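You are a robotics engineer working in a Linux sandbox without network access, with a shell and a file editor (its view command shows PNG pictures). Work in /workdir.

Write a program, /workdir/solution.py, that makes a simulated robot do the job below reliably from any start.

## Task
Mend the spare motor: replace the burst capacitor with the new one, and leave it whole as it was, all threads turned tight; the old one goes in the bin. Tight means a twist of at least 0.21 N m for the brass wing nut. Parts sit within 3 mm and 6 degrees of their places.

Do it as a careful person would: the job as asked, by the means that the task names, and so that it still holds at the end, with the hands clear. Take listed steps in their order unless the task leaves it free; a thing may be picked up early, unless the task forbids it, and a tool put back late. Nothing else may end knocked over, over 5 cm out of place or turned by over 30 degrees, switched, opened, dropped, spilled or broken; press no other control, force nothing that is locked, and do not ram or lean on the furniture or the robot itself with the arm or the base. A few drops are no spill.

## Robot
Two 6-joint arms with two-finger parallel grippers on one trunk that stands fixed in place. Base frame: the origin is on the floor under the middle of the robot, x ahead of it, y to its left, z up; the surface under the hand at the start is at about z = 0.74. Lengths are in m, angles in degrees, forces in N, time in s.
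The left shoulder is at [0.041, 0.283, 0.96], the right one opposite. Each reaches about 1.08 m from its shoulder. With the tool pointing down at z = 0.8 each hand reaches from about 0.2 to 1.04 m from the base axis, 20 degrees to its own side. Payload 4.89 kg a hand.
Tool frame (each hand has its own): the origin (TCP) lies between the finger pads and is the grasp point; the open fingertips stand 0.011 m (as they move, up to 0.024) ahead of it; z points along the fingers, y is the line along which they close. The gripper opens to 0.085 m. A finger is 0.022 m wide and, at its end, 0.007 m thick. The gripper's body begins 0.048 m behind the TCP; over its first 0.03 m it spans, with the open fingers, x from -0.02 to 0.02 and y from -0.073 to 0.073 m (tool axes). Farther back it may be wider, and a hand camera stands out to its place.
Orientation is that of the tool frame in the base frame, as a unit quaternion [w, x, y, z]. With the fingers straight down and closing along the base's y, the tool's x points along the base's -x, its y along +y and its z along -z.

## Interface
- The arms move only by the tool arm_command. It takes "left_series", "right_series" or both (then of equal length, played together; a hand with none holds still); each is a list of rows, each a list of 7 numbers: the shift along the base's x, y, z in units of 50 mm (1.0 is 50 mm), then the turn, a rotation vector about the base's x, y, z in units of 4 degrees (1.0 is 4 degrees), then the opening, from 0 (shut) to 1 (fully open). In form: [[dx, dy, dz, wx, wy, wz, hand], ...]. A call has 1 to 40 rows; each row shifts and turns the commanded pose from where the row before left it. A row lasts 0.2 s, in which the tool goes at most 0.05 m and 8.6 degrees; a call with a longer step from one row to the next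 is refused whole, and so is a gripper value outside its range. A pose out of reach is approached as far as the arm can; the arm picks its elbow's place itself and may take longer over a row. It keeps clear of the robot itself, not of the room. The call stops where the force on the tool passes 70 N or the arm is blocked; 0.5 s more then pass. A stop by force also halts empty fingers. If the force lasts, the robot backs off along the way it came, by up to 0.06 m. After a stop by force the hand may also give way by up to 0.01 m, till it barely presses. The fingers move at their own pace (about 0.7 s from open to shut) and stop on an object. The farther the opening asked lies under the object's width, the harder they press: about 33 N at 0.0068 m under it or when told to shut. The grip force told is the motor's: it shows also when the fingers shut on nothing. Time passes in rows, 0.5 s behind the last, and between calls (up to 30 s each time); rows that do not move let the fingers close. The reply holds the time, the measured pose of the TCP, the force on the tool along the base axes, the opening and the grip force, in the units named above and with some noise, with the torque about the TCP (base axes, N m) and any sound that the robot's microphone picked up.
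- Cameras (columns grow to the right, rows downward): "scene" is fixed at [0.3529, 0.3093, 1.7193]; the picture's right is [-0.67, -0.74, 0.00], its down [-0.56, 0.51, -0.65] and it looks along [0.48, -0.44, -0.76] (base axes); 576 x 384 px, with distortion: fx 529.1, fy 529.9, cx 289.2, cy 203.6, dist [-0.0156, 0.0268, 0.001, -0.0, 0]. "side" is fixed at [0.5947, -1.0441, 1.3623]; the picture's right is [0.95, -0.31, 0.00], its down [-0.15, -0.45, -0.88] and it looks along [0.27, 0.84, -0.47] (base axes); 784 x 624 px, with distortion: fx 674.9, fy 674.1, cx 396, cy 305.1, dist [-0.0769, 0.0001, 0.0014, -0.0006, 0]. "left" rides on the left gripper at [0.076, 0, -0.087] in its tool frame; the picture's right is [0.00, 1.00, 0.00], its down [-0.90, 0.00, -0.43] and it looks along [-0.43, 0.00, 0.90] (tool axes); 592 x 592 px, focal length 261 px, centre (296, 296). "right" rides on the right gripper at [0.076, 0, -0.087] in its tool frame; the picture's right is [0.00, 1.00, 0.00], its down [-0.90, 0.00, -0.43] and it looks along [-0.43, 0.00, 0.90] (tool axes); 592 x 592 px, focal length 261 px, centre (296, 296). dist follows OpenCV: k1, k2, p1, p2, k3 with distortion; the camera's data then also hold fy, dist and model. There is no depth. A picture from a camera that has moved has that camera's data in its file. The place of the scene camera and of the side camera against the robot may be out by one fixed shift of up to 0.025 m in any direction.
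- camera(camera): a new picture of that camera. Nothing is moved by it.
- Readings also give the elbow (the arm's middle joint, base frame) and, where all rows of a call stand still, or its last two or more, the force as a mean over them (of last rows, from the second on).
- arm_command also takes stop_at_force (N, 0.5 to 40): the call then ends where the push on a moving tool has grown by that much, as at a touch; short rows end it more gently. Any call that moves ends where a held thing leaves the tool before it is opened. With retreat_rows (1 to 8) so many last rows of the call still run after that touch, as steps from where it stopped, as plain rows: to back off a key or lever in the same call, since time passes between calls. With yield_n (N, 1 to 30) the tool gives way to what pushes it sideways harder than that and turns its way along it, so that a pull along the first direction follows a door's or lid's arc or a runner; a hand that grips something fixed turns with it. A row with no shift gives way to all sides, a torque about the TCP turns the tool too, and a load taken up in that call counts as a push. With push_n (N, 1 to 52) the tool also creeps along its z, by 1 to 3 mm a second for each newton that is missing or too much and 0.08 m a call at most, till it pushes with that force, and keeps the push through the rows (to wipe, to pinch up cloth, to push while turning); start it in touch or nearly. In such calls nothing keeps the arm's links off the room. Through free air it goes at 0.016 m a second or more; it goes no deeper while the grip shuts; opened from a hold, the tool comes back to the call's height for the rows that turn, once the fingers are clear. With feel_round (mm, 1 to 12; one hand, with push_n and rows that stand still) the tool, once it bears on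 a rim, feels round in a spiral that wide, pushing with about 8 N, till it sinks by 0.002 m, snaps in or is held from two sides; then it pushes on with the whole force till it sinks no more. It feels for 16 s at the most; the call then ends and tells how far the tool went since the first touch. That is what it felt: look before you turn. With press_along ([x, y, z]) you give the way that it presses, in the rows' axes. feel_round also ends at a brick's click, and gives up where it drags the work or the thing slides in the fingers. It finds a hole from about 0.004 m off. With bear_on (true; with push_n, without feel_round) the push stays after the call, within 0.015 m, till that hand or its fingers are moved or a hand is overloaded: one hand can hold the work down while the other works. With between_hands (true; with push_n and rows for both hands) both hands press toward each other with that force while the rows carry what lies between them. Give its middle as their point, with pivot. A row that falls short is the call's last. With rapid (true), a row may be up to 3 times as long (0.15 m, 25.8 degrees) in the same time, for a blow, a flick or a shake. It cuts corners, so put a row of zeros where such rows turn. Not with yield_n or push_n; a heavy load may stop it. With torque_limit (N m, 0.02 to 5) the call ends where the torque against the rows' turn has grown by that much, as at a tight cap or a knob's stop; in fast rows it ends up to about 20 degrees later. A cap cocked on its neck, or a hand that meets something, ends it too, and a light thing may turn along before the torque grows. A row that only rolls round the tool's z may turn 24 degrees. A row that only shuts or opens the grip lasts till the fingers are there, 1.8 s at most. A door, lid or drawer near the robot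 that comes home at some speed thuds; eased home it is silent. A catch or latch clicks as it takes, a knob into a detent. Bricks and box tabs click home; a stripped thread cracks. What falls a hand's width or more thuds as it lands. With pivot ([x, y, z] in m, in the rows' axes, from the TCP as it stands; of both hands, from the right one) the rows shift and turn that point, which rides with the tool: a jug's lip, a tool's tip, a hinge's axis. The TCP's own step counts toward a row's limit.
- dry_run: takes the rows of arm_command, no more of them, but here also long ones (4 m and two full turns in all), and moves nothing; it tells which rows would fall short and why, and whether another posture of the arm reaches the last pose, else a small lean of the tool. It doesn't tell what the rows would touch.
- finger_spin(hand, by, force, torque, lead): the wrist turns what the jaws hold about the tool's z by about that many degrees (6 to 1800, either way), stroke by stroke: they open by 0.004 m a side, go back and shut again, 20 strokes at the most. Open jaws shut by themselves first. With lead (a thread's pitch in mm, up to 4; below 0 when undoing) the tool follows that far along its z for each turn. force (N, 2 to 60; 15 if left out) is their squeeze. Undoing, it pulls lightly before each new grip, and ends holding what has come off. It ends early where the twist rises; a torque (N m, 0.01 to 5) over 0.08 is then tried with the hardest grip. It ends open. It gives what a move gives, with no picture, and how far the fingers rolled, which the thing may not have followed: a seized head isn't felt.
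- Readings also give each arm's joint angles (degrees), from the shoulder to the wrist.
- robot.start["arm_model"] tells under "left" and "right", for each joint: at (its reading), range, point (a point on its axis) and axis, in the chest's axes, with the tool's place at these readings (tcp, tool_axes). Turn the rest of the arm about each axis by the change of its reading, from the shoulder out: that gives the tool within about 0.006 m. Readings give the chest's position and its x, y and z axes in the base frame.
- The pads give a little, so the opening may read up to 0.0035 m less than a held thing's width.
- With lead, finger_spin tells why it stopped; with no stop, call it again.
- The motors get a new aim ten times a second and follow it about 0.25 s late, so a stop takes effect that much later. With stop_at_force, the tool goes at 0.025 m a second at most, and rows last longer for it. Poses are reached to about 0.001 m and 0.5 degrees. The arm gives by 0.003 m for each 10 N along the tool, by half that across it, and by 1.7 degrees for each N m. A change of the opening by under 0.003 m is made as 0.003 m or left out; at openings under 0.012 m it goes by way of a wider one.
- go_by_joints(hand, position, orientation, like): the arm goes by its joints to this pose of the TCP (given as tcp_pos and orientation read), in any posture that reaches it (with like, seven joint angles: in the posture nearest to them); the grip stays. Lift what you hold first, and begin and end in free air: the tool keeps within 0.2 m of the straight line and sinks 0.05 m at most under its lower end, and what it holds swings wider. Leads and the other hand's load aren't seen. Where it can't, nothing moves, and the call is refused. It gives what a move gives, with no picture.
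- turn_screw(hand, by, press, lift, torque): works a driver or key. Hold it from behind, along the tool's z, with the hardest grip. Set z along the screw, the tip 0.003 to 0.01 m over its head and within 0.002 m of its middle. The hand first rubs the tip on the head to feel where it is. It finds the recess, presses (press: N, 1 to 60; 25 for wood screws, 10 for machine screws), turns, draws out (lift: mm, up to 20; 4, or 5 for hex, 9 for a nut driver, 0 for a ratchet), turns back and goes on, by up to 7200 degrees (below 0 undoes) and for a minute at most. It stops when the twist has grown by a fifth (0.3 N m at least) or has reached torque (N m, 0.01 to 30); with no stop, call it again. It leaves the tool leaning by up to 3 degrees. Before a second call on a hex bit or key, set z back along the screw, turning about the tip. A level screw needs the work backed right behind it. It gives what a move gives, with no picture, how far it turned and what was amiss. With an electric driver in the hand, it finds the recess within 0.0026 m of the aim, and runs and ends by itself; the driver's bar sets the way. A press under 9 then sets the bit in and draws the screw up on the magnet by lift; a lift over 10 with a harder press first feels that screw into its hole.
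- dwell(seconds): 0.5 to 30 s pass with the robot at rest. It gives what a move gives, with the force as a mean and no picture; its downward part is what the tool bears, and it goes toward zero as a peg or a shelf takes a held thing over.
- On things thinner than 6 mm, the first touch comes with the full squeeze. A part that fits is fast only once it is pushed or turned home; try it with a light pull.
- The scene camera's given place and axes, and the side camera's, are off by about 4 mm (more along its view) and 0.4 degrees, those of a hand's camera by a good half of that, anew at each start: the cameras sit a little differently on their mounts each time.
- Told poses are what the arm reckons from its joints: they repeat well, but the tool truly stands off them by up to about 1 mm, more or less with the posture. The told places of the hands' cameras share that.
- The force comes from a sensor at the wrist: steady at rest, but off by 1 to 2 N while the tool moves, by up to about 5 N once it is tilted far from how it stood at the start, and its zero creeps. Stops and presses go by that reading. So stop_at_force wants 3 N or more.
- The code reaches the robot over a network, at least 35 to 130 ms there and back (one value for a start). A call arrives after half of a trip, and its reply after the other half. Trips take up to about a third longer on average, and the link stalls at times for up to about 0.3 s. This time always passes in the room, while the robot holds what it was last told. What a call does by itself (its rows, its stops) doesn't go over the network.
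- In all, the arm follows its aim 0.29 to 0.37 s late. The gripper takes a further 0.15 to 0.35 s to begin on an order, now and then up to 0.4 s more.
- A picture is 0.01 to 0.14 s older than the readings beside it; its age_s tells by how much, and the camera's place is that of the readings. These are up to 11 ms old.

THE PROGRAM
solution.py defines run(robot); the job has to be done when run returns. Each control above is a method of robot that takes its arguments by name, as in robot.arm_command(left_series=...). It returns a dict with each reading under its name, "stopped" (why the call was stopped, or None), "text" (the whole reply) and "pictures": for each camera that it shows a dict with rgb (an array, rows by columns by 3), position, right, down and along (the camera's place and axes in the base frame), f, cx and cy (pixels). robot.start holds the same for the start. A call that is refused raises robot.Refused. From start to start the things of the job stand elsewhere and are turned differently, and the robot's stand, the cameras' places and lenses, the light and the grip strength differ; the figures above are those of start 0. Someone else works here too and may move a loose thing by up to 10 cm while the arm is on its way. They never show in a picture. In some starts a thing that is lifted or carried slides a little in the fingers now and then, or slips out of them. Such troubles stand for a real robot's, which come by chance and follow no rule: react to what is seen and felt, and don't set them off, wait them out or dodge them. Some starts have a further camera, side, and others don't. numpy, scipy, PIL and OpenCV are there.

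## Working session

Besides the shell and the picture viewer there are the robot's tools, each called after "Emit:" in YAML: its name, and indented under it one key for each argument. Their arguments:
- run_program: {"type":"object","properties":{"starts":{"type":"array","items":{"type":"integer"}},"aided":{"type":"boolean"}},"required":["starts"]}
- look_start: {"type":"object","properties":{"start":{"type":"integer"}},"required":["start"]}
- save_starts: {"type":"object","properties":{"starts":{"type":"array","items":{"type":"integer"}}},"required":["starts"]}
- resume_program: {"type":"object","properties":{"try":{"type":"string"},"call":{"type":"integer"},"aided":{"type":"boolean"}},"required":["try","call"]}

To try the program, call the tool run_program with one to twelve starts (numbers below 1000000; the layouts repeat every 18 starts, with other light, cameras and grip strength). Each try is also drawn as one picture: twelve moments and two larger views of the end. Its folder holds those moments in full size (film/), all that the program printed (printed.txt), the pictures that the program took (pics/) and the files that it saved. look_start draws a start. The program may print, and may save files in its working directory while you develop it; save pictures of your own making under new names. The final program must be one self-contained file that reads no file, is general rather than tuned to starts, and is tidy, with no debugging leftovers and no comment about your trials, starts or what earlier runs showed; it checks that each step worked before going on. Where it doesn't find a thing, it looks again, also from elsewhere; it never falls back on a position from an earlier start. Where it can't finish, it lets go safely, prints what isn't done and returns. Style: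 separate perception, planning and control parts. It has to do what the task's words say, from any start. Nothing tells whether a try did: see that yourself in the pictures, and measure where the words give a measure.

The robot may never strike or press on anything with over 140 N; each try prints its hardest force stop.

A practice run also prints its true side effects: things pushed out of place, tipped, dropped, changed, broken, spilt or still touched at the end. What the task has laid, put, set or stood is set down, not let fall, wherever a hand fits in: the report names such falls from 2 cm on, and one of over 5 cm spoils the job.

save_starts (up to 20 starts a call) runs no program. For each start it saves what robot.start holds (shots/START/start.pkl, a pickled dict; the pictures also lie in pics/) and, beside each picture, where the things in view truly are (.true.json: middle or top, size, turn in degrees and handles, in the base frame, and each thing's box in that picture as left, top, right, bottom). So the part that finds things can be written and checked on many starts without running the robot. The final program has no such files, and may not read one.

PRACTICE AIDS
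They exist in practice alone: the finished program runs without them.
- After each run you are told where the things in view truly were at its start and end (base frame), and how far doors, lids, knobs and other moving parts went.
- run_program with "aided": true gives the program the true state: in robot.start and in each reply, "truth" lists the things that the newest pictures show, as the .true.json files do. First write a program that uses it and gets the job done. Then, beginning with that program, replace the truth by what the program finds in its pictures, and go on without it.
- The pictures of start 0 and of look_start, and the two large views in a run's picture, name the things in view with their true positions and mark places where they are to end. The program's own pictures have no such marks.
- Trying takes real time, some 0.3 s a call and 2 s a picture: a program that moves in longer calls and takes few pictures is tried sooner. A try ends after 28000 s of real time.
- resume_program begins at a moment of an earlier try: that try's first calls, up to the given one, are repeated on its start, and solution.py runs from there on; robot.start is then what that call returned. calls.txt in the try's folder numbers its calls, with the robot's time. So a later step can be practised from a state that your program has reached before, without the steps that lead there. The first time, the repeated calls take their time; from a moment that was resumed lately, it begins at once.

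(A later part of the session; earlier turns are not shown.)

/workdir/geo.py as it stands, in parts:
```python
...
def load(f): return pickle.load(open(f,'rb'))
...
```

```bash
cd /workdir && cat src/e_plan.py src/f_hand.py
```

```text
# ======================================================================================
# Planning: reach, clearance, grasps and places
# ======================================================================================

class Reach:
    """What one arm can reach, from its joint model."""

    def __init__(self, start, side):
        model = start["arm_model"][side]
        point, axis, tcp = np.array(model["point"]), np.array(model["axis"]), np.array(model["tcp"])
        across = axis[1] * np.sign(axis[1][1])
        in_plane = np.eye(3) - np.outer(across, across)
        self.shoulder = np.array(start["chest position"]) + (*point[0][:2], point[1][2])
        self.span = sum(np.linalg.norm(in_plane @ (point[b] - point[a])) for a, b in ((1, 3), (3, 4)))
        back = ((tcp - point[5]) @ axis[6]) * axis[6]
        wrist, self.tool_length = tcp - back, np.linalg.norm(back)
        self.sideways = (wrist - point[0]) @ across
        self.wrist_length = np.linalg.norm(in_plane @ (wrist - point[4]))

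    def bearing(self, tool):
        """The direction in which the arm stretches; the wrist's roll is counted from it."""
        wrist = place(tool) - self.tool_length * tool[:3, 2] - self.shoulder
        return np.degrees(np.arctan2(wrist[1], wrist[0]) - np.arcsin(self.sideways / np.hypot(*wrist[:2])))

    def spare(self, tool):
        """How much farther the arm could stretch."""
        left = spin(z=self.bearing(tool))[:3, 1]
        outward = np.cross(tool[:3, 2], left)
        joint = (place(tool) - self.tool_length * tool[:3, 2] - self.sideways * left
                 - self.wrist_length * outward / np.linalg.norm(outward))
        return self.span - np.linalg.norm(joint - self.shoulder)

    def roll(self, tool):
        return wrap(lean_and_yaw(tool)[1] - self.bearing(tool))

    def allows(self, tool, margin=2 * MM):
        return self.spare(tool) >= margin and abs(self.roll(tool)) < 165

    def eased(self, tool, margin=4 * MM):
        """The pose, with the fingers leaning outward as far as it takes to reach it."""
        left = spin(z=self.bearing(tool))[:3, 1]
        for lean in range(0, 41):
            leaning = pose(place(tool), (spin(*(-lean * left)) @ tool)[:3, :3])
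            if self.spare(leaning) >= margin:
                break
        return leaning

    def between(self, a, b, stride, turn):
        """Even steps from one pose to another, rolling the way that the wrist allows."""
        ends = [np.r_[place(p), lean_and_yaw(p)[0], self.bearing(p) + self.roll(p)] for p in (a, b)]
        way = ends[1] - ends[0]
        count = int(np.ceil(max(np.linalg.norm(way[:3]) / stride,
                                (np.linalg.norm(way[3:6]) + abs(way[6])) / turn, 1)))
        states = ends[0] + np.arange(1, count + 1)[:, None] / count * way
        return [pose(s[:3]) @ spin(*s[3:6]) @ spin(z=s[6]) @ FINGERS_DOWN for s in states]


def lean_and_yaw(tool):
    """A tool's orientation as a turn about the vertical and then a lean, a rotation vector."""
    level = tool @ FINGERS_DOWN
    axis = np.cross([0, 0, 1], level[:3, 2])
    lean = axis / (np.linalg.norm(axis) + 1e-12) * tilt(level)
    return lean, heading(spin(*-lean) @ level)


def tool_down(xyz, yaw=0.0, lean=0.0):
    """Fingers down; at yaw 0 the camera is on the robot's side, and lean points them away from it."""
    return upright(xyz, yaw) @ spin(y=-lean) @ FINGERS_DOWN


def skin(blocks, step=9 * MM):
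    """Points on the surfaces of some blocks."""
    points = []
    for block in blocks:
        axes = [np.linspace(a, b, int(np.ceil(abs(b - a) / step)) + 1) for a, b in zip(block.low, block.high)]
        grid = np.array(list(itertools.product(*axes)))
        if block.is_round:
            middle, radius = (block.low + block.high)[:2] / 2, (block.high - block.low)[0] / 2
            out = grid[:, :2] - middle
            grid[:, :2] = middle + out * np.minimum(1, radius / (np.linalg.norm(out, axis=1, keepdims=True) + 1e-9))
        points.append(grid[block.distance(grid) > -1e-6])
    return np.vstack(points)


@functools.lru_cache(maxsize=None)
def hand_skin(opening):
    half, tip = opening / 2, finger_tip(opening)
    blocks = [Block((-0.02, -0.04, -0.08), (0.02, 0.04, -0.048)),
              Block.column(0.04, -0.2, -0.075),
              Block((-0.057, -0.02, -0.125), (-0.04, 0.02, -0.085)),
              Block((0.05, -0.025, -0.125), (0.1, 0.025, -0.07))]
    for side in (-1, 1):
        blocks += [Block((-0.011, side * half, tip - 0.038), (0.011, side * (half + 0.008), tip)),
                   Block((-0.008, side * half, tip - 0.038), (0.008, side * (half + 0.015), tip - 0.008)),
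                   Block((-0.02, side * half, -0.05), (0.02, side * (half + 0.031), tip - 0.037)),
                   Block((-0.02, side * 0.04, -0.11), (0.02, side * (0.064 + 0.2 * half), -0.048))]
    return skin(blocks)


def clearance(points, poses, obstacles):
    """The least distance between a body, at any of some poses, and the obstacles; up to 6 cm."""
    world = np.vstack([apply(p, points) for p in poses])
    hull = corners(world.min(0), world.max(0))
    least = 0.06
    for where, block in obstacles:
        local = apply(inverse(where), hull)
        if np.maximum(local.min(0) - block.high, block.low - local.max(0)).max() < least:
            least = min(least, block.distance(apply(inverse(where), world)).min())
    return least


class Bench:
    """Where everything is, as far as is known, and the plans that follow from that."""

    def __init__(self, unit, things):
        self.unit, self.things = unit, things
        self.free_table = None

    @property
    def table_z(self):
        return self.unit[2, 3]

    def obstacles(self, without=()):
        found = [(self.unit, block) for block in MOTOR_BLOCKS]
        for thing in self.things:
            if thing.pose is not None and thing not in without:
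                found += [(thing.pose, block) for block in thing.part.blocks]
                if thing.part is TERMINAL and not thing.at_home:
                    found.append((self.unit, lead_block(thing.side)))
        return found

    def route(self, reach, start, goal, opening, load=None):
        """Waypoints from one hovering pose to another: up, across and down, clear of everything."""
        body, carried = hand_skin(round(opening, 3)), []
        if load:
            carried = [load.thing]
            body = np.vstack([body, apply(load.grip, skin(load.thing.part.blocks))])
        obstacles = self.obstacles(carried)
        front = -0.13 * self.unit[:3, 0]
        level = max(start[2, 3], goal[2, 3])
        options = []
        for rise, out, back in itertools.product(np.arange(0, 0.2, 0.02), (0, 1), (0, 1)):
            first, last = (raised(p, level + rise - p[2, 3]) for p in (start, goal))
            stops = [first] + [shift(*front) @ first] * out + [shift(*front) @ last] * back + [last]
            stops = [start] + [reach.eased(p) for p in stops] + [goal]
            leaning = max(gap(stops[1], first)[1], gap(stops[-2], last)[1])
            options.append((rise + 0.07 * (out + back) + 0.004 * leaning, stops))
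        at_ends = clearance(body, [start, goal], obstacles)
        best = (-1.0, None)
        for _, stops in sorted(options, key=lambda option: option[0]):
            legs = [reach.between(a, b, 0.012, 8) for a, b in zip(stops, stops[1:])]
            score = min(clearance(body, sum(legs[1:-1], [stops[1]]), obstacles) / 0.018,
                        1 + (clearance(body, legs[0] + legs[-1], obstacles) - min(at_ends - MM, 0.012)) / 0.018)
            if score >= 1:
                return stops[1:]
            best = max(best, (score, stops[1:]), key=lambda option: option[0])
        if best[0] < 0.3:
            raise Trouble("no clear way for the hand")
        return best[1]

    def grasp_cost(self, reach, thing, grasp, where, rise):
        """How awkward it is to hold a thing so at that place and to rise straight from it."""
        tool = where @ grasp
        ends = [tool, raised(tool, rise)]
        if not all(reach.allows(p) for p in ends):
            return np.inf
        others = self.obstacles([thing] + [t for t in self.things if t.part is thing.part is TERMINAL])
        room = clearance(hand_skin(thing.part.opening), ends, others)
        if room < thing.part.least_room:
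            return np.inf
        spare = min(reach.spare(p) for p in ends)
        tightness = max(0, 0.015 - room) + max(0, 0.015 - spare) + max(0, 0.15 - spare) / 50
        return tightness / MM + max(0, abs(reach.roll(tool)) - 100) / 20

    def choose_grasp(self, reaches, thing, goals, rise):
        """The hand, the grasp and the goal that suit taking a thing to one of some goals best.

        goals are (cost, pose) pairs; rise is the straight lift needed at the start and at the goal.
        """
        best = (np.inf, None)
        for side, reach in reaches.items():
            for cost, grasp in thing.part.grasps():
                if cost < best[0]:
                    cost += self.grasp_cost(reach, thing, grasp, thing.pose, rise[0])
                for extra, goal in sorted(goals, key=lambda option: option[0]):
                    if cost + extra >= best[0]:
                        break
                    total = cost + extra + self.grasp_cost(reach, thing, grasp, goal, rise[1])
                    if total < best[0]:
                        best = (total, (side, grasp, goal))
        return best[1]

    def table_place(self, thing, reach, grip, yaw):
        """The best free place on the table to leave a thing for a while, turned to that yaw."""
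        outline = skin(thing.part.blocks)
        others = self.obstacles([thing])[1:]
        options = []
        for x, y in itertools.product(np.arange(-0.2, 0.1, 0.01), np.arange(-0.42, 0.3, 0.015)):
            where = upright(apply(self.unit, (x, y, 0)), yaw)
            border = self.free_table.room(apply(where, outline))
            if border > 0.012:
                way = np.linalg.norm(place(where) - place(thing.pose))
                options.append((60 * way + 2 * max(0, 0.04 - border) / MM, where))
        best = (np.inf, None)
        for cost, where in sorted(options, key=lambda option: option[0]):
            tool = where @ inverse(grip)
            if cost >= best[0] or not reach.allows(raised(tool, 0.05), 0.02):
                continue
            room = clearance(outline, [where], others + [(self.unit, TERMINAL_ROOM)])
            cost += max(0, 0.045 - room) / MM
            if room > 0.012 and cost < best[0]:
                hand_room = clearance(hand_skin(thing.part.opening), [tool, raised(tool, 0.05)], others)
                cost += max(0, 0.035 - hand_room) / MM
                if hand_room > 0.012 and cost < best[0]:
                    best = (cost, where)
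        return best[1]

    def board_places(self, terminal):
        """Where a terminal can stand on the board beside its post, turned as its lead wants."""
        return [(cost, self.unit @ shift(x, terminal.side * 0.13, BOARD_TOP) @ spin(z=-15 * terminal.side))
                for cost, x in ((0, 0.015), (3, 0.0), (8, -0.01))]

    def lead_route(self, terminal, outside):
        """Poses for a terminal between its tab and the board, behind the post and in that order."""
        top = TERMINAL_SEAT + 0.035
        beside = place(inverse(self.unit) @ outside)
        turn = heading(inverse(self.unit) @ outside)
        return [self.unit @ upright(xyz, yaw) for xyz, yaw in (
            ((0, terminal.side * TAB_Y, top), 0), ((0.035, terminal.side * 0.03, top), 0),
            ((0.035, terminal.side * 0.09, top), turn / 2), ((*beside[:2], top - 0.02), turn))]


def bin_places(bin_pose):
    """Where a capacitor can stand in the bin, as (cost, pose) pairs."""
    offsets = [(0, 0), (0.025, 0), (-0.025, 0), (0, 0.018), (0, -0.018)]
    return [(150 * np.hypot(x, y) + abs(yaw) / 90, upright(apply(bin_pose, (x, y, BIN_FLOOR)), yaw))
            for x, y in offsets for yaw in (0, 45, -45, 90, -90)]


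def viewpoint(reach, target, distance, yaw=0.0, lean=0.0, aside=12.0):
    """A hand pose that shows the target from that far, a little off the fingers."""
    tool = tool_down((0, 0, 0), yaw, lean)
    for _ in range(4):
        camera = pose(rot=tool[:3, :3]) @ CAMERA_MOUNT @ spin(x=aside)
        tool = reach.eased(pose(target - apply(camera, (0, 0, distance)), tool[:3, :3]), 0.01)
    return tool


# ======================================================================================
# Control: one hand
# ======================================================================================

FULL_OPENING = 0.085


class Hand:
    """Moves one arm and keeps its latest readings."""

    def __init__(self, robot, side):
        self.robot, self.side = robot, side
        self.reach = Reach(robot.start, side)
        self.reading = robot.start
        self.aim = self.pose
        self.opening = FULL_OPENING
        self.mount = CAMERA_MOUNT
        self.load, self.askew = None, False
        self.heard = []

    @property
    def pose(self):
        w, x, y, z = self.reading[self.side + "_orientation"]
        return pose(self.reading[self.side + "_tcp_pos"], Rotation.from_quat([x, y, z, w]).as_matrix())

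    @property
    def width(self):
        return self.reading[self.side + "_width"]

    @property
    def twist(self):
        return self.reading[self.side + "_moment"][2]

    @property
    def load_pose(self):
        return self.pose @ self.load.grip

    def look(self):
        picture = self.robot.camera(camera=self.side)["pictures"][self.side]
        axes = np.array([picture["right"], picture["down"], picture["along"]]).T
        turn = Rotation.from_matrix(axes @ CAMERA_MOUNT[:3, :3].T).as_matrix()
        return View(picture, pose(place(self.pose), turn), self.mount, self.width)

    def play(self, steps, rest=0, **options):
        """Run through steps, one a row, then stand for some rows. Returns why it stopped, if it did.

        A step is a pose for the hand or an opening for the jaws.
        """
        steps = list(steps) + [None] * rest
        for start in range(0, len(steps), 40):
            rows = [self._row(step) for step in steps[start:start + 40]]
            self.reading = self.robot.arm_command(**{self.side + "_series": rows}, **options)
            self.heard += [text[6:].strip() for text in self.reading["text"].split("\n") if text.startswith("heard:")]
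            if self.reading["stopped"] or "push_n" in options:
                self.aim = self.pose
                return self.reading["stopped"]
        return None

    def _row(self, step):
        before = self.aim
        if isinstance(step, np.ndarray):
            self.aim = step
        elif step is not None:
            self.opening = step
        turn = Rotation.from_matrix(self.aim[:3, :3] @ before[:3, :3].T).as_rotvec(degrees=True)
        way = (place(self.aim) - place(before)) / 0.05
        return [float(value) for value in (*way, *turn / 4, self.opening / FULL_OPENING)]

    def move(self, *stops, stride=0.025, rest=2, **options):
        poses = []
        for stop in stops:
            poses += self.reach.between(poses[-1] if poses else self.aim, stop, stride, 8)
        return self.play(poses, rest, **options)

    def settle(self, target):
        """Take out what is left between the measured pose and the target, in free air."""
        for _ in range(2):
            distance, angle = gap(self.pose, target)
            if distance < 0.7 * MM and angle < 0.5:
                break
            self.aim = self.pose
            self.move(target)

    def lower(self, depth, force=4.0):
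        """Go straight down until something is touched; tells whether it was."""
        return bool(self.move(raised(self.aim, -depth), stride=3 * MM, rest=0, stop_at_force=force))

    def rise(self, height, stride=0.01):
        return self.move(raised(self.aim, height), stride=stride)

    def rolled(self, angle, rate=22.5, pitch=0.0):
        """The steps of a turn about the fingers' axis, counter-clockwise as seen from above."""
        count = int(np.ceil(abs(angle) / rate))
        return [raised(self.aim @ spin(z=-done), done * pitch / 360)
                for done in np.arange(1, count + 1) * angle / count]

    def press(self, force, feel=None):
        """Push straight down; with feel, search that far around for the way in."""
        options = {"feel_round": feel / MM} if feel else {}
        return self.play([], 3 if feel else 10, push_n=force, press_along=[0, 0, -1], **options)

    def set_jaws(self, opening):
        self.play([opening], 1)

    def holds(self, part):
        return -3 * MM < self.width - part.width < 2 * MM
```

```bash
cd /workdir && cat src/g_job.py; for f in dev/common.py dev/stub.py dev/stub2.py dev/hooks.py; do echo "#### $f"; cat $f; done
```

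```text
# ======================================================================================
# Control: the job
# ======================================================================================

TIGHTENING_TWIST = 0.34     # N m; the nuts need 0.21


class Job:
    def __init__(self, robot):
        self.robot = robot
        self.hands = {side: Hand(robot, side) for side in ("left", "right")}
        self.bench = None
        self.nuts, self.terminals = [], []
        self.hood = self.old = self.new = self.bin = None

    def steps(self):
        """What is to be done, in order, as (description, action) pairs."""
        return [("find the motor and the parts", self.survey),
                ("take off the right wing nut", lambda: self.remove_nut(self.nuts[0])),
                ("take off the left wing nut", lambda: self.remove_nut(self.nuts[1])),
                ("take off the hood", self.remove_hood),
                ("pull the right terminal", lambda: self.unplug(self.terminals[0])),
                ("pull the left terminal", lambda: self.unplug(self.terminals[1])),
                ("put the burst capacitor in the bin", self.scrap_old),
                ("seat the new capacitor", self.seat_new),
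                ("push on the right terminal", lambda: self.plug(self.terminals[0])),
                ("push on the left terminal", lambda: self.plug(self.terminals[1])),
                ("put the hood back", self.fit_hood),
                ("tighten the right wing nut", lambda: self.fit_nut(self.nuts[0])),
                ("tighten the left wing nut", lambda: self.fit_nut(self.nuts[1]))]

    # ---- getting about ----

    @property
    def reaches(self):
        return {side: hand.reach for side, hand in self.hands.items()}

    def rest_pose(self, hand):
        shoulder = hand.reach.shoulder
        return tool_down(shoulder + (0.44, -0.09 * np.sign(shoulder[1]), 0.16))

    def use(self, side):
        """Take this hand for the work, with the other one out of its way."""
        for other in self.hands.values():
            if other.side != side:
                self.withdraw(other)
        return self.hands[side]

    def withdraw(self, hand):
        if gap(hand.pose, self.rest_pose(hand))[0] > 0.02:
            self.travel(hand, self.rest_pose(hand))

    def nearest_hand(self, point):
        return self.use(max(self.hands, key=lambda side: self.hands[side].reach.spare(tool_down(point))))

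    def travel(self, hand, goal, opening=None):
        if gap(hand.aim, hand.pose)[0] > 1.2 * MM:
            hand.aim = hand.pose
        if hand.load:
            stops = self.bench.route(hand.reach, hand.aim, goal, hand.load.thing.part.width, hand.load)
        elif self.bench:
            opening = hand.opening if opening is None else opening
            stops = self.bench.route(hand.reach, hand.aim, goal, max(opening, hand.opening))
            hand.opening = opening
        else:
            stops = [goal]
        self.follow(hand, stops)

    def follow(self, hand, stops, stride=None):
        stopped = hand.move(*stops, stride=stride or (0.025 if hand.load else 0.04))
        self.check_load(hand)
        if stopped:
            raise Trouble(f"the {hand.side} hand was {stopped}")

    def check_load(self, hand):
        if hand.load:
            thing = hand.load.thing
            thing.pose = hand.load_pose
            if hand.width < 1.5 * MM:
                hand.load = None
                raise Trouble(f"the {thing.name} slipped out of the fingers")
            if not hand.holds(thing.part) and not hand.askew:
                hand.askew = True
                raise Trouble(f"the {thing.name} slid in the fingers")

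    def recover(self):
        """Get both hands empty and into free air, setting down what they hold."""
        for hand in self.hands.values():
            hand.aim = hand.pose
            if hand.load and hand.load.thing.at_home:
                self.let_go(hand)
            elif hand.load:
                hand.look()
                thing = hand.load.thing
                if thing.part is TERMINAL:
                    where = self.bench.board_places(thing)[0][1]
                    self.follow(hand, [hand.reach.eased(p @ inverse(hand.load.grip)) for p in self.bench.lead_route(thing, where)] + [raised(where @ inverse(hand.load.grip), 0.02)])
                else:
                    where = self.bench.table_place(thing, hand.reach, hand.load.grip, heading(hand.load_pose))
                    self.travel(hand, raised(where @ inverse(hand.load.grip), 0.025))
                hand.lower(0.04)
                self.let_go(hand)
            elif hand.opening == 0:
                hand.look()
                hand.set_jaws(0.04)
                hand.move(hand.reach.eased(raised(hand.aim, 0.04)))
                hand.look()
            hand.askew = False

    # ---- looking ----

    def survey(self):
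        start = self.robot.start
        for side, hand in self.hands.items():
            hand.mount = find_mount([hand.look()])
        views = [hand.look() for hand in self.hands.values()]
        unit = find_unit(views)
        if unit is None:
            raise Trouble("the motor is not to be seen")
        self.nuts = [Thing(f"{name} wing nut", NUT, unit @ upright((0, side * STUD_Y, NUT_SEAT), 90), side)
                     for name, side in (("right", -1), ("left", 1))]
        self.terminals = [Thing(f"{name} terminal", TERMINAL, unit @ shift(0, side * TAB_Y, TERMINAL_SEAT), side)
                          for name, side in (("right", -1), ("left", 1))]
        self.hood = Thing("hood", HOOD, unit @ shift(z=HOOD_SEAT))
        self.old = Thing("burst capacitor", CAPACITOR, unit @ shift(z=CAPACITOR_SEAT))
        self.new, self.bin = Thing("new capacitor", CAPACITOR), Thing("bin", BIN)
        self.bench = Bench(unit, [*self.nuts, *self.terminals, self.hood, self.old, self.new, self.bin])
        views = []
        for side, spots in (("left", ((-0.02, 0.32), (-0.08, 0.16))), ("right", ((-0.04, -0.27), (-0.08, -0.08)))):
            hand = self.use(side)
            for x, y in spots:
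                self.travel(hand, viewpoint(hand.reach, apply(unit, (x, y, 0)), 0.44, aside=18))
                views.append(hand.look())
        self.bench.free_table = FreeTable(views, unit)
        for thing in (self.new, self.bin):
            thing.pose = spot(thing, views, self.bench)
        hand = self.nearest_hand(place(self.hood.pose))
        for yaw in (60, -60, 0):
            self.travel(hand, viewpoint(hand.reach, apply(self.hood.pose, (0, 0, 0.04)), 0.2, yaw))
            views.append(hand.look())

    def examine(self, thing):
        """Look at a thing from close by, from two sides."""
        middle = apply(thing.pose, (0, 0, thing.part.blocks[0].high[2]))
        hand = self.nearest_hand(middle)
        views = []
        for yaw in ((-thing.side * 70, 0) if thing.part is TERMINAL else (60, -60)):
            self.travel(hand, viewpoint(hand.reach, middle, 0.19, yaw), FULL_OPENING)
            views.append(hand.look())
        thing.pose = refind(thing, views)

    # ---- handling ----

    def take(self, thing, goals, rise):
        """Grip a thing so that it can go to one of the goals. Returns the hand and that goal."""
        for _ in range(4):
            plan = self.bench.choose_grasp(self.reaches, thing, goals, rise)
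            if plan is None:
                raise Trouble(f"no hand can take the {thing.name} there")
            side, grasp, goal = plan
            hand = self.use(side)
            hover = 0.03 if thing.part is not CAPACITOR else 0.045
            self.travel(hand, hand.reach.eased(raised(thing.pose @ grasp, hover)), thing.part.opening)
            seen = refind(thing, [hand.look()])
            moved = gap(seen, thing.pose)[0] > 6 * MM
            thing.pose = seen
            if moved:
                hand.rise(0.05)
                continue
            tool = thing.pose @ grasp
            hand.move(hand.reach.eased(raised(tool, 0.02), 2 * MM))
            if not hand.move(tool, stride=5 * MM, stop_at_force=6):
                hand.settle(tool)
                hand.set_jaws(0)
                if hand.holds(thing.part):
                    hand.load = Load(thing, inverse(hand.pose) @ thing.pose)
                    hand.look()
                    return hand, goal
                hand.set_jaws(thing.part.opening)
            hand.rise(0.04)
        raise Trouble(f"the {thing.name} could not be gripped")

    def lift(self, hand, height, stride=5 * MM):
        hand.load.thing.at_home = False
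        self.follow(hand, [raised(hand.aim, height)], stride)
        hand.look()

    def bring(self, hand, where, height, stops=None):
        """Carry the load to that height over a pose, and see how it lies in the fingers."""
        target = raised(where @ inverse(hand.load.grip), height)
        if stops is None:
            self.travel(hand, target)
        else:
            self.follow(hand, [hand.reach.eased(p @ inverse(hand.load.grip)) for p in stops] + [target], 0.012)
        hand.load = Load(hand.load.thing, held(hand.load, hand.look()))
        target = raised(where @ inverse(hand.load.grip), height)
        self.follow(hand, [target])
        hand.settle(target)

    def let_go(self, hand):
        thing = hand.load.thing
        thing.pose, hand.load = hand.load_pose, None
        hand.set_jaws(thing.part.opening)
        hand.aim = hand.pose
        hand.move(raised(hand.aim, 0.012), hand.reach.eased(raised(hand.aim, 0.04)), stride=0.01)
        hand.look()

    def set_down(self, hand, where, stops=None):
        self.bring(hand, where, 0.012, stops)
        touched = hand.lower(0.02)
        self.check_load(hand)
        if not touched or abs(hand.load_pose[2, 3] - where[2, 3]) > 4 * MM:
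            raise Trouble(f"the {hand.load.thing.name} did not come down on its place")
        self.let_go(hand)

    def height_over(self, hand, where):
        return hand.load_pose[2, 3] - where[2, 3]

    def insert(self, hand, where, rim, sunk, force):
        """Lower the load onto its seat, feeling for the way in where it meets the rim.

        rim is the height over the seat at which a miss stops, sunk the height that counts as in.
        """
        for _ in range(3):
            hand.lower(self.height_over(hand, where) + 3 * MM, force)
            if self.height_over(hand, where) > sunk:
                hand.press(8, feel=4 * MM)
                hand.lower(self.height_over(hand, where) + 3 * MM, force)
            self.check_load(hand)
            if self.height_over(hand, where) <= sunk:
                return
            self.follow(hand, [raised(hand.aim, rim + 6 * MM - self.height_over(hand, where))])
            self.bring(hand, where, rim + 6 * MM, [])
        raise Trouble(f"the {hand.load.thing.name} did not find its seat")

    def park(self, hand):
        thing, grip = hand.load
        yaw = heading(self.bench.unit)
        if thing.part is not HOOD:
            yaw = -lean_and_yaw(inverse(grip))[1]
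        where = self.bench.table_place(thing, hand.reach, grip, yaw)
        if where is None:
            raise Trouble(f"no free place for the {thing.name}")
        self.set_down(hand, where)

    def move_aside(self, thing):
        self.examine(thing)
        hand, _ = self.take(thing, [(0, thing.pose)], (0.02, 0.02))
        self.lift(hand, 0.02)
        self.park(hand)

    # ---- the steps ----

    def regrip_nut(self, hand, point, back):
        """Open, turn the wrist back, and grip the nut again with the TCP at that point."""
        hand.play([NUT.opening, *hand.rolled(back)])
        hand.aim = hand.pose
        hand.play([tool_down(point, lean_and_yaw(hand.aim)[1]), None, 0.0], 1)
        if not hand.holds(NUT):
            raise Trouble("the jaws missed the wing nut")

    def remove_nut(self, nut):
        if not nut.at_home:
            return self.examine(nut)
        hand, _ = self.take(nut, [(0, nut.pose)], (6 * MM, 6 * MM))
        point = np.r_[place(nut.pose)[:2], hand.pose[2, 3]]
        for stroke in range(30):
            before = place(hand.pose)
            angle = 90 - hand.reach.roll(hand.pose) if stroke == 0 else 180
            hand.play(hand.rolled(angle, pitch=THREAD_PITCH), 1)
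            point[2] += angle / 360 * THREAD_PITCH
            if stroke in (1, 2):
                point[:2] = (before + place(hand.pose))[:2] / 2
            if stroke >= 8:
                level = hand.pose[2, 3]
                hand.rise(3 * MM)
                if hand.pose[2, 3] - level > 2 * MM:
                    break
                hand.play([raised(hand.aim, -3 * MM)])
            self.regrip_nut(hand, point, -180)
        else:
            raise Trouble(f"the {nut.name} does not come off")
        nut.home = upright((*point[:2], nut.home[2, 3]))
        hand.load = Load(nut, inverse(hand.pose) @ upright(place(hand.load_pose), lean_and_yaw(hand.pose)[1]))
        nut.at_home = False
        self.follow(hand, [hand.reach.eased(raised(hand.aim, 0.012), 2 * MM)], 4 * MM)
        hand.load = Load(nut, held(hand.load, hand.look()))
        self.park(hand)

    def fit_nut(self, nut):
        self.examine(nut)
        goals = [(abs(yaw) / 90, nut.home @ spin(z=yaw)) for yaw in range(-120, 121, 30)]
        hand, _ = self.take(nut, goals, (0.02, 0.008))
        self.lift(hand, 0.02)
        yaw = hand.reach.bearing(tool_down(place(nut.home))) + 100
        seat = nut.home @ spin(z=yaw - lean_and_yaw(nut.home @ inverse(hand.load.grip))[1])
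        rim = STUD_TOP - NUT_SEAT
        self.bring(hand, seat, rim + 4 * MM)
        self.insert(hand, seat, rim, rim - 3.5 * MM, 4)
        hand.press(5)
        point = np.r_[place(hand.load_pose)[:2], hand.pose[2, 3]]
        for stroke in range(30):
            before = place(hand.pose)
            push = {"push_n": 5} if stroke < 2 else {}
            stopped = hand.play(hand.rolled(-180, 15, THREAD_PITCH), 1, torque_limit=0.12, **push)
            if stopped:
                break
            if stroke in (0, 1):
                point[:2] = (before + place(hand.pose))[:2] / 2
            point[2] = (point[2] - THREAD_PITCH / 2 + hand.pose[2, 3]) / 2
            self.regrip_nut(hand, point, 180)
        if self.height_over(hand, seat) > 2 * MM:
            raise Trouble(f"the {nut.name} does not run down")
        twists = [0.0]
        while np.mean(twists[-2:]) < TIGHTENING_TWIST:
            if hand.reach.roll(hand.pose) < -165:
                raise Trouble(f"the {nut.name} does not get tight")
            hand.play(hand.rolled(-3), 1)
            twists.append(abs(hand.twist))
        self.let_go(hand)
        nut.at_home = True

    def remove_hood(self):
        if not self.hood.at_home:
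            self.examine(self.hood)
        lift = STUD_TOP - HOOD_SEAT + 0.008
        hand, _ = self.take(self.hood, [(0, self.hood.pose)], (lift, lift))
        if self.hood.at_home:
            self.hood.home = hand.load_pose
        self.lift(hand, lift)
        self.park(hand)

    def fit_hood(self):
        lift = STUD_TOP - HOOD_SEAT + 0.008
        self.examine(self.hood)
        hand, seat = self.take(self.hood, [(0, self.hood.home)], (0.02, lift))
        self.lift(hand, 0.02)
        self.bring(hand, seat, lift)
        self.follow(hand, [raised(hand.aim, 0.022 - lift)], 6 * MM)
        self.insert(hand, seat, 0.015, 2.5 * MM, 6)
        self.let_go(hand)
        self.hood.at_home = True

    def unplug(self, terminal):
        if not terminal.at_home:
            self.examine(terminal)
        if not self.bench.choose_grasp(self.reaches, terminal, self.bench.board_places(terminal), (0.015, 0.02)):
            self.move_aside(self.new)
        hand, where = self.take(terminal, self.bench.board_places(terminal), (0.015, 0.02))
        if terminal.at_home:
            terminal.home = hand.load_pose
        self.lift(hand, 0.018, 3 * MM)
        self.set_down(hand, where, self.bench.lead_route(terminal, where))

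    def plug(self, terminal):
        self.examine(terminal)
        stood = terminal.pose
        hand, seat = self.take(terminal, [(0, terminal.home)], (0.02, 0.015))
        self.lift(hand, 0.02)
        self.bring(hand, seat, 0.015, self.bench.lead_route(terminal, stood)[::-1])
        self.insert(hand, seat, TAB_TOP - TERMINAL_SEAT, 4 * MM, 4)
        hand.heard.clear()
        for force in (20, 30, 40):
            hand.press(force)
            if "snap" in hand.heard:
                break
        self.let_go(hand)
        terminal.at_home = True

    def scrap_old(self):
        lift = CUP_RIM - CAPACITOR_SEAT + 0.01
        self.examine(self.bin)
        self.examine(self.old)
        hand, where = self.take(self.old, bin_places(self.bin.pose), (lift, BIN_HEIGHT + 0.01))
        if self.old.at_home:
            self.old.home = hand.load_pose
        self.lift(hand, lift)
        self.bring(hand, where, BIN_HEIGHT + 0.012)
        self.set_down(hand, where, [])

    def seat_new(self):
        lift = CUP_RIM - CAPACITOR_SEAT + 0.01
        self.examine(self.new)
        hand, seat = self.take(self.new, [(0, self.old.home)], (0.02, lift))
        self.lift(hand, 0.02)
        self.bring(hand, seat, lift)
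        self.insert(hand, seat, CUP_RIM - CAPACITOR_SEAT, 2.5 * MM, 8)
        self.let_go(hand)
        self.new.home, self.new.at_home = seat, True
        self.examine(self.new)


def run(robot):
    job = Job(robot)
    steps = job.steps()
    for number, (description, action) in enumerate(steps):
        for attempt in range(4):
            try:
                if attempt:
                    job.recover()
                action()
                break
            except (Trouble, robot.Refused) as trouble:
                reason = trouble
        else:
            print(f"Stopped: {reason}. Not done: " + "; ".join(text for text, _ in steps[number:number + 1]) + ".")
            break
    for hand in job.hands.values():
        if not hand.load:
            job.withdraw(hand)
#### dev/common.py
import sys,pickle,glob,os,json,time
for _f in sorted(glob.glob('/workdir/src/[a-y]_*.py')): exec(compile(open(_f).read(),_f,'exec'))
np.set_printoptions(suppress=True,precision=2,linewidth=200)
def cam_pose(p): return pose(p['position'],np.array([p['right'],p['down'],p['along']]).T)
def draw(view,model,where,S=4,pad=15,masked=True,gamma=0.75,col=(0,255,255),extra=()):
    e=model(apply(inverse(where),view.eye)); px,n=edge_pixels(view,e,where)
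    ok=view.shows(px) if masked else np.ones(len(px),bool)
    inb=((px>0)&(px<view.size)).all(1)
    if not inb.any(): return np.zeros((50,50,3),np.uint8)
    lo=np.maximum(px[inb].min(0)-pad,0).astype(int); hi=np.minimum(px[inb].max(0)+pad,view.size).astype(int)
    im=(255*(view.rgb[lo[1]:hi[1],lo[0]:hi[0],::-1]/255.)**gamma).astype(np.uint8)
    im=cv2.resize(im,None,fx=S,fy=S,interpolation=cv2.INTER_CUBIC)
    for p,o in zip(px,ok):
        q=(p-lo+0.5)*S
        cv2.circle(im,(int(q[0]),int(q[1])),1 if S>2.5 else 0,col if o else (255,0,255),-1)
    return im
def sheet(ims,cols,out,cell=None,labels=None):
    if cell:
        ims=[cv2.resize(i,None,fx=min(cell[0]/i.shape[1],cell[1]/i.shape[0]),fy=min(cell[0]/i.shape[1],cell[1]/i.shape[0]),interpolation=cv2.INTER_AREA) for i in ims]
    h=max(i.shape[0] for i in ims); w=max(i.shape[1] for i in ims); rows=(len(ims)+cols-1)//cols
    M=np.zeros((rows*h,cols*w,3),np.uint8)
    for k,i in enumerate(ims):
        M[k//cols*h:k//cols*h+i.shape[0],k%cols*w:k%cols*w+i.shape[1]]=i
        if labels: cv2.putText(M,str(labels[k]),(k%cols*w+3,k//cols*h+12),0,0.42,(255,255,0),1)
    cv2.imwrite('/workdir/v/'+out+'.png',M)
def vec(p): return np.r_[p[:3,3]*1000,Rotation.from_matrix(p[:3,:3]).as_rotvec(degrees=True)]
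#### dev/stub.py

# ---- truth stubs ----
TN={NUT:'wing nut',HOOD:'hood',BIN:'scrap tray'}
def tname(thing):
    if thing.part is TERMINAL: return ('green' if thing.side<0 else 'black')+' push-on'
    return TN.get(thing.part,thing.name)
def tpose(t):
    n=t['name']
    if 'tray' in n: return upright(np.array(t['top'])-(0,0,BIN_FLOOR),t['yaw'])
    c=np.array(t['centre']); h=t['size'][2]
    if 'nut' in n: return upright(c-(0,0,h/2),t['yaw'])
    p=upright(c-(0,0,h/2),t['yaw']+90)
    return p@shift(x=0.002) if 'capacitor' in n else p
def truth_of(thing,views,near=None):
    near=thing.pose if near is None else near
    for v in views[::-1]:
        c=[tpose(t) for t in v.truth if tname(thing) in t['name'] and 'leaflet' not in t['name']]
        if c:
            p=min(c,key=lambda p:0 if near is None else gap(p,near)[0])
            if thing.part is NUT and near is not None and abs(wrap(heading(p)-heading(near)))>90: p=p@spin(z=180)
            return p
#### dev/stub2.py
def find_mount(views): return CAMERA_MOUNT
def find_unit(views):
    return raised(truth_of(Thing('hood',HOOD),views),-HOOD_SEAT)
def spot(thing,views,bench): return truth_of(thing,views)
def refind(thing,views):
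    p=truth_of(thing,views)
    if p is not None:
        t=[t for v in views for t in v.truth if tname(thing) in t['name'] and 'leaflet' not in t['name'] and gap(tpose(t),p)[0]<1e-6][0]
        if gap(p,thing.pose)[0]>0.008 or t.get('tilt',0)>15: print('  found',thing.name,t.get('centre',t.get('top')),t['yaw'],'tilt',t.get('tilt'),'expected',np.round(place(thing.pose),3))
        if t.get('tilt',0)>25: raise Trouble('it lies')
    return thing.pose if p is None else p
def held(load,view):
    p=truth_of(load.thing,[view],view.tool@load.grip)
    if p is None: return load.grip
    g=inverse(view.tool)@p
    d,a=gap(g,load.grip)
    log(f'   HELD {load.thing.name} diff',np.round((place(g)-place(load.grip))*1000,1),round(a,1))
    if d>0.003 or a>12: print('  held',load.thing.name,np.round((place(g)-place(load.grip))*1000,1),round(a),[t['tilt'] for t in view.truth if tname(load.thing) in t['name']])
    return g if (d>0.002 or a>4) and load.thing.part is not TERMINAL else load.grip
class FreeTable:
    def __init__(s,views,unit): s.unit=unit
    def room(s,pts):
        p=apply(inverse(s.unit),pts)
        return min((p[:,0]+0.18).min(),(0.11-p[:,0]).min(),(p[:,1]+0.5).min())
#### dev/hooks.py

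# ---- development hooks ----
import pickle,sys,traceback,time as _time
np.set_printoptions(suppress=True,linewidth=220)
_LOG=open('log.txt','w'); _N=[0]; _CALL=[0]
def log(*a): print(*a,file=_LOG,flush=True)
def _who():
    f=sys._getframe(2); names=[]; thing=None
    while f:
        n=f.f_code.co_name
        if n not in ('<lambda>','run','play','move','<module>','_play','_run','<listcomp>') and 'self' in f.f_locals and isinstance(f.f_locals['self'],(Job,Hand)): names.append(n)
        t=f.f_locals.get('thing') or f.f_locals.get('nut') or f.f_locals.get('terminal')
        if thing is None and isinstance(t,Thing): thing=t
        f=f.f_back
    return names[::-1],thing
_play0=Hand.play
def _play(self,poses,rest=0,**o):
    n=len(self.heard); r=_play0(self,poses,rest,**o); R=self.reading; s=self.side; l,y=lean_and_yaw(self.pose)
    log(f"{R['time']:.0f} {s[0]} {'>'.join(_who()[0])} p={np.round(place(self.pose)*1000,1)} e={np.round((place(self.pose)-place(self.aim))*1000,1)} yaw={y:.1f} lean={np.round(l[:2],1)} F={R[s+'_wrist_force']} Mz={self.twist} w={self.width*1000:.1f} g={R[s+'_grip_force']}",self.heard[n:] or '',(r or '')[:110])
    return r
Hand.play=_play
_look0=Hand.look
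class _Tap:
    def __init__(s,robot): s.robot=robot
    def camera(s,**k): s.reply=s.robot.camera(**k); return s.reply
def _look(self):
    robot=self.robot; self.robot=tap=_Tap(robot)
    try: v=_look0(self)
    finally: self.robot=robot
    v.truth=tap.reply.get('truth') or []
    names,thing=_who(); thing=self.load.thing if self.load else thing
    _N[0]+=1; v.name=name=f"{_N[0]:03d}_{self.side[0]}_{'-'.join(names[:1]+names[1:][-1:])}"
    cv2.imwrite('v'+name+'.png',v.rgb[:,:,::-1])
    pickle.dump(dict(f=v.focal,tool=v.tool,opening=v.opening,side=self.side,truth=v.truth,names=names,time=self.reading['time'],mount=self.mount,
        thing=thing and thing.name,guess=thing and thing.pose,grip=self.load and self.load.grip,
        known={t.name:t.pose for t in _JOB[0].bench.things} if _JOB[0].bench else None,unit=_JOB[0].bench and _JOB[0].bench.unit),open('v'+name+'.pkl','wb'))
    log('  LOOK',name,thing and thing.name,[(t.get('centre',t.get('top')),t.get('yaw'),t.get('tilt')) for t in v.truth if thing and tname(thing) in t['name']])
    return v
Hand.look=_look
_JOB=[None]; _init0=Job.__init__
def _init(self,robot): _JOB[0]=self; _init0(self,robot)
Job.__init__=_init
_tinit=Trouble.__init__
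def _trouble(self,*a): log('  TROUBLE',*a); print('  trouble:',*a,max(h.reading['time'] for h in _JOB[0].hands.values())); _tinit(self,*a)
Trouble.__init__=_trouble
```

```bash
cd /workdir && ls runs/016_start0 | grep png | tr '\n' ' '; cat mont.py; cat dev/fit1.py; python - <<'E'
import pickle
d=pickle.load(open('/workdir/runs/016_start0/v009_r_survey.pkl','rb')) if __import__('os').path.exists('/workdir/runs/016_start0/v009_r_survey.pkl') else None
print(d and d['truth'])
E
```

```text
film.png v001_l_survey.png v002_r_survey.png v003_l_survey.png v004_r_survey.png v005_l_survey.png v006_l_survey.png v007_r_survey.png v008_r_survey.png v009_r_survey.png v010_r_survey.png v011_r_survey.png v012_r_remove_nut-take.png v013_r_remove_nut-take.png v014_r_remove_nut.png v015_r_remove_nut-bring.png v016_r_remove_nut-let_go.png v017_r_remove_nut-take.png v018_r_remove_nut-take.png v019_r_remove_nut.png v020_r_remove_nut-bring.png v021_r_remove_nut-let_go.png v022_r_remove_hood-take.png v023_r_remove_hood-take.png v024_r_remove_hood-lift.png v025_r_remove_hood-bring.png v026_r_remove_hood-let_go.png v027_r_unplug-take.png v028_r_unplug-take.png v029_r_unplug-lift.png v030_r_unplug-bring.png v031_r_unplug-let_go.png v032_r_unplug-take.png v033_r_unplug-take.png v034_r_unplug-lift.png v035_r_unplug-bring.png v036_r_unplug-let_go.png v037_l_scrap_old-examine.png v038_l_scrap_old-examine.png v039_r_scrap_old-examine.png v040_r_scrap_old-examine.png v041_l_scrap_old-take.png v042_l_scrap_old-take.png v043_l_scrap_old-lift.png v044_l_scrap_old-bring.png v045_l_scrap_old-bring.png v046_l_scrap_old-let_go.png v047_r_seat_new-examine.png v048_r_seat_new-examine.png v049_r_seat_new-take.png v050_r_seat_new-take.png v051_r_seat_new-lift.png v052_r_seat_new-bring.png v053_r_seat_new-let_go.png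 v054_r_seat_new-examine.png v055_r_seat_new-examine.png v056_r_plug-examine.png v057_r_plug-examine.png v058_r_plug-take.png v059_r_plug-take.png v060_r_plug-lift.png v061_r_plug-bring.png v062_r_plug-let_go.png v063_l_plug-examine.png v064_l_plug-examine.png v065_r_plug-take.png v066_r_plug-take.png v067_r_plug-lift.png v068_r_plug-bring.png v069_r_plug-let_go.png v070_r_fit_hood-examine.png v071_r_fit_hood-examine.png v072_r_fit_hood-take.png v073_r_fit_hood-take.png v074_r_fit_hood-lift.png v075_r_fit_hood-bring.png v076_r_fit_hood-let_go.png v077_l_fit_nut-examine.png v078_l_fit_nut-examine.png v079_r_fit_nut-take.png v080_r_fit_nut-take.png v081_r_fit_nut-take.png v082_r_fit_nut-lift.png v083_r_fit_nut-bring.png v084_r_fit_nut-let_go.png v085_l_fit_nut-examine.png v086_l_fit_nut-examine.png v087_r_fit_nut-take.png v088_r_fit_nut-take.png v089_r_fit_nut-lift.png v090_r_fit_nut-bring.png v091_r_fit_nut-let_go.png import sys,cv2,numpy as np
# usage: mont.py out cols scale file[:x0,y0,x1,y1] ...
out=sys.argv[1]; cols=int(sys.argv[2]); sc=float(sys.argv[3]); ims=[]
for a in sys.argv[4:]:
    f,_,c=a.partition(':'); im=cv2.imread(f)
    if im is None: print('missing',f); continue
    if c:
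        x0,y0,x1,y1=map(int,c.split(',')); im=im[y0:y1,x0:x1]
    im=cv2.resize(im,None,fx=sc,fy=sc,interpolation=cv2.INTER_CUBIC if sc>1 else cv2.INTER_AREA)
    cv2.putText(im,'/'.join(f.split('/')[-2:]),(3,12),0,0.4,(0,255,255),1); ims.append(im)
h=max(i.shape[0] for i in ims); w=max(i.shape[1] for i in ims)
rows=(len(ims)+cols-1)//cols
M=np.zeros((rows*h,cols*w,3),np.uint8)
for k,i in enumerate(ims): M[k//cols*h:k//cols*h+i.shape[0],k%cols*w:k%cols*w+i.shape[1]]=i
cv2.imwrite(out,M)
exec(open('/workdir/dev/common.py').read())
S=[pickle.load(open(f'/workdir/shots/{i}/start.pkl','rb')) for i in range(18)]
V=[View(s['pictures'][h],np.eye(4),CAMERA_MOUNT,s[h+'_width']) for s in S for h in ('left','right')]
g=dict(yi=42.6,yr=44.3,yo=50.0,tip=11.0,rear=-26.5,xf=-11.0,xn=11.0,tip2=11.0)
def parts(g):
    out=[]
    for s in (-1,1):
        L=lambda a,b: line(np.array(a)*[1,s,1]*MM,np.array(b)*[1,s,1]*MM,0.8*MM)
        out+=[L((g['xf'],g['yi'],-20),(g['xf'],g['yi'],7)),L((-7,g['yi'],g['tip']),(7,g['yi'],g['tip'])),
          L((g['xn'],g['yr'],-25),(g['xn'],g['yr'],7)),L((g['xn'],g['yo'],-25),(g['xn'],g['yo'],7)),
          L((g['xn'],44,g['tip2']),(g['xn'],49,g['tip2'])),L((g['xn'],45,g['rear']),(g['xn'],49.5,g['rear']))]
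    return out
C=shift(*CAMERA_MOUNT[:3,3])
keys=['xf','tip','yr','yo','tip2','rear']
for it in range(6):
    P=parts(g); E=np.vstack(P); E[:,:3]-=C[:3,3]; idx=np.concatenate([[k%6]*len(p) for k,p in enumerate(P)])
    model=lambda eye:E
    D=[];res=[];Q=[]
    for v in V:
        w,q=search_edges(model,[v],C,[.004,.004,.003,0,0,0],[.0007,.0007,.001,1,1,1],[.002,.002,.002,.25,.25,.25],masked=False,tries=2)
        D.append(vec(inverse(C)@w)); Q.append(q)
        px,n=edge_pixels(v,E,w); m,t=nearest_edges(v,px,n,np.arange(-5,5.1,.5),1.5)
        r=[]
        for k,key in enumerate(keys):
            g2=dict(g); g2[key]+=0.001; E2=np.vstack(parts(g2))
            if len(E2)!=len(E): r.append(0); continue
            E2[:,:3]-=C[:3,3]; J=((edge_pixels(v,E2,w)[0]-px)*n).sum(1)/0.001*(idx==k)
            r.append((J*t*m).sum()/((J*J*t).sum()+1e-9))
        res.append(r)
    D=np.array(D);res=np.array(res)
    print(it,{k:round(x,2) for k,x in g.items()},'mean',D.mean(0),'sd',D.std(0),'q',np.min(Q).round(2),np.mean(Q).round(2),'res',np.median(res,0),res.std(0))
    for k,key in enumerate(keys): g[key]+=np.median(res[:,k])*1.2
print(np.c_[D,Q][:12])
sheet([draw(v,model,nudged(C,d*[MM,MM,MM,1,1,1]),S=3,masked=False) for v,d in list(zip(V,D))[:4]],2,'a')
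[{'name': 'new capacitor', 'centre': [0.775, -0.314, 0.789], 'size': [0.045, 0.049, 0.098], 'yaw': -133.0, 'tilt': 0, 'foot_top_z': [0.74, 0.838]}, {'name': 'green terminal hood', 'centre': [0.855, -0.1, 0.881], 'size': [0.148, 0.064, 0.066], 'yaw': -90.0, 'tilt': 0, 'foot_top_z': [0.848, 0.914]}, {'name': 'brass wing nut', 'centre': [0.855, -0.044, 0.9], 'size': [0.03, 0.013, 0.018], 'yaw': -90.0, 'tilt': 0, 'foot_top_z': [0.891, 0.909]}, {'name': 'brass wing nut', 'centre': [0.855, -0.156, 0.9], 'size': [0.03, 0.013, 0.018], 'yaw': -90.0, 'tilt': 0, 'foot_top_z': [0.891, 0.909]}, {'name': 'burst capacitor', 'centre': [0.853, -0.1, 0.813], 'size': [0.045, 0.049, 0.098], 'yaw': -90.0, 'tilt': 0, 'foot_top_z': [0.764, 0.862]}, {'name': 'scrap tray', 'top': [0.88, 0.193, 0.744], 'size': [0.144, 0.124], 'yaw': -54.0}, {'name': 'black motor lead', 'centre': [0.91, -0.046, 0.829], 'corners': [[0.864, -0.088, 0.86], [0.945, -0.06, 0.84], [0.929, -0.013, 0.808], [0.864, -0.088, 0.86]], 'top_z': 0.86}, {'name': 'green motor lead', 'centre': [0.91, -0.155, 0.829], 'corners': [[0.929, -0.187, 0.808], [0.945, -0.14, 0.84], [0.864, -0.112, 0.86], [0.864, -0.112, 0.86]], 'top_z': 0.86}, {'name': 'bin', 'centre': [0.88, 0.193, 0.765], 'size': [0.15, 0.13, 0.05], 'yaw': -54.0, 'tilt': 0, 'foot_top_z': [0.74, 0.79]}]
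```

```bash
cd /workdir && python mont.py v/a.png 3 1 runs/016_start0/v00[3-8]*.png && python mont.py v/b.png 3 1 runs/016_start0/v009*.png runs/016_start0/v01[0-4]*.png
```

```text
(no output)
```

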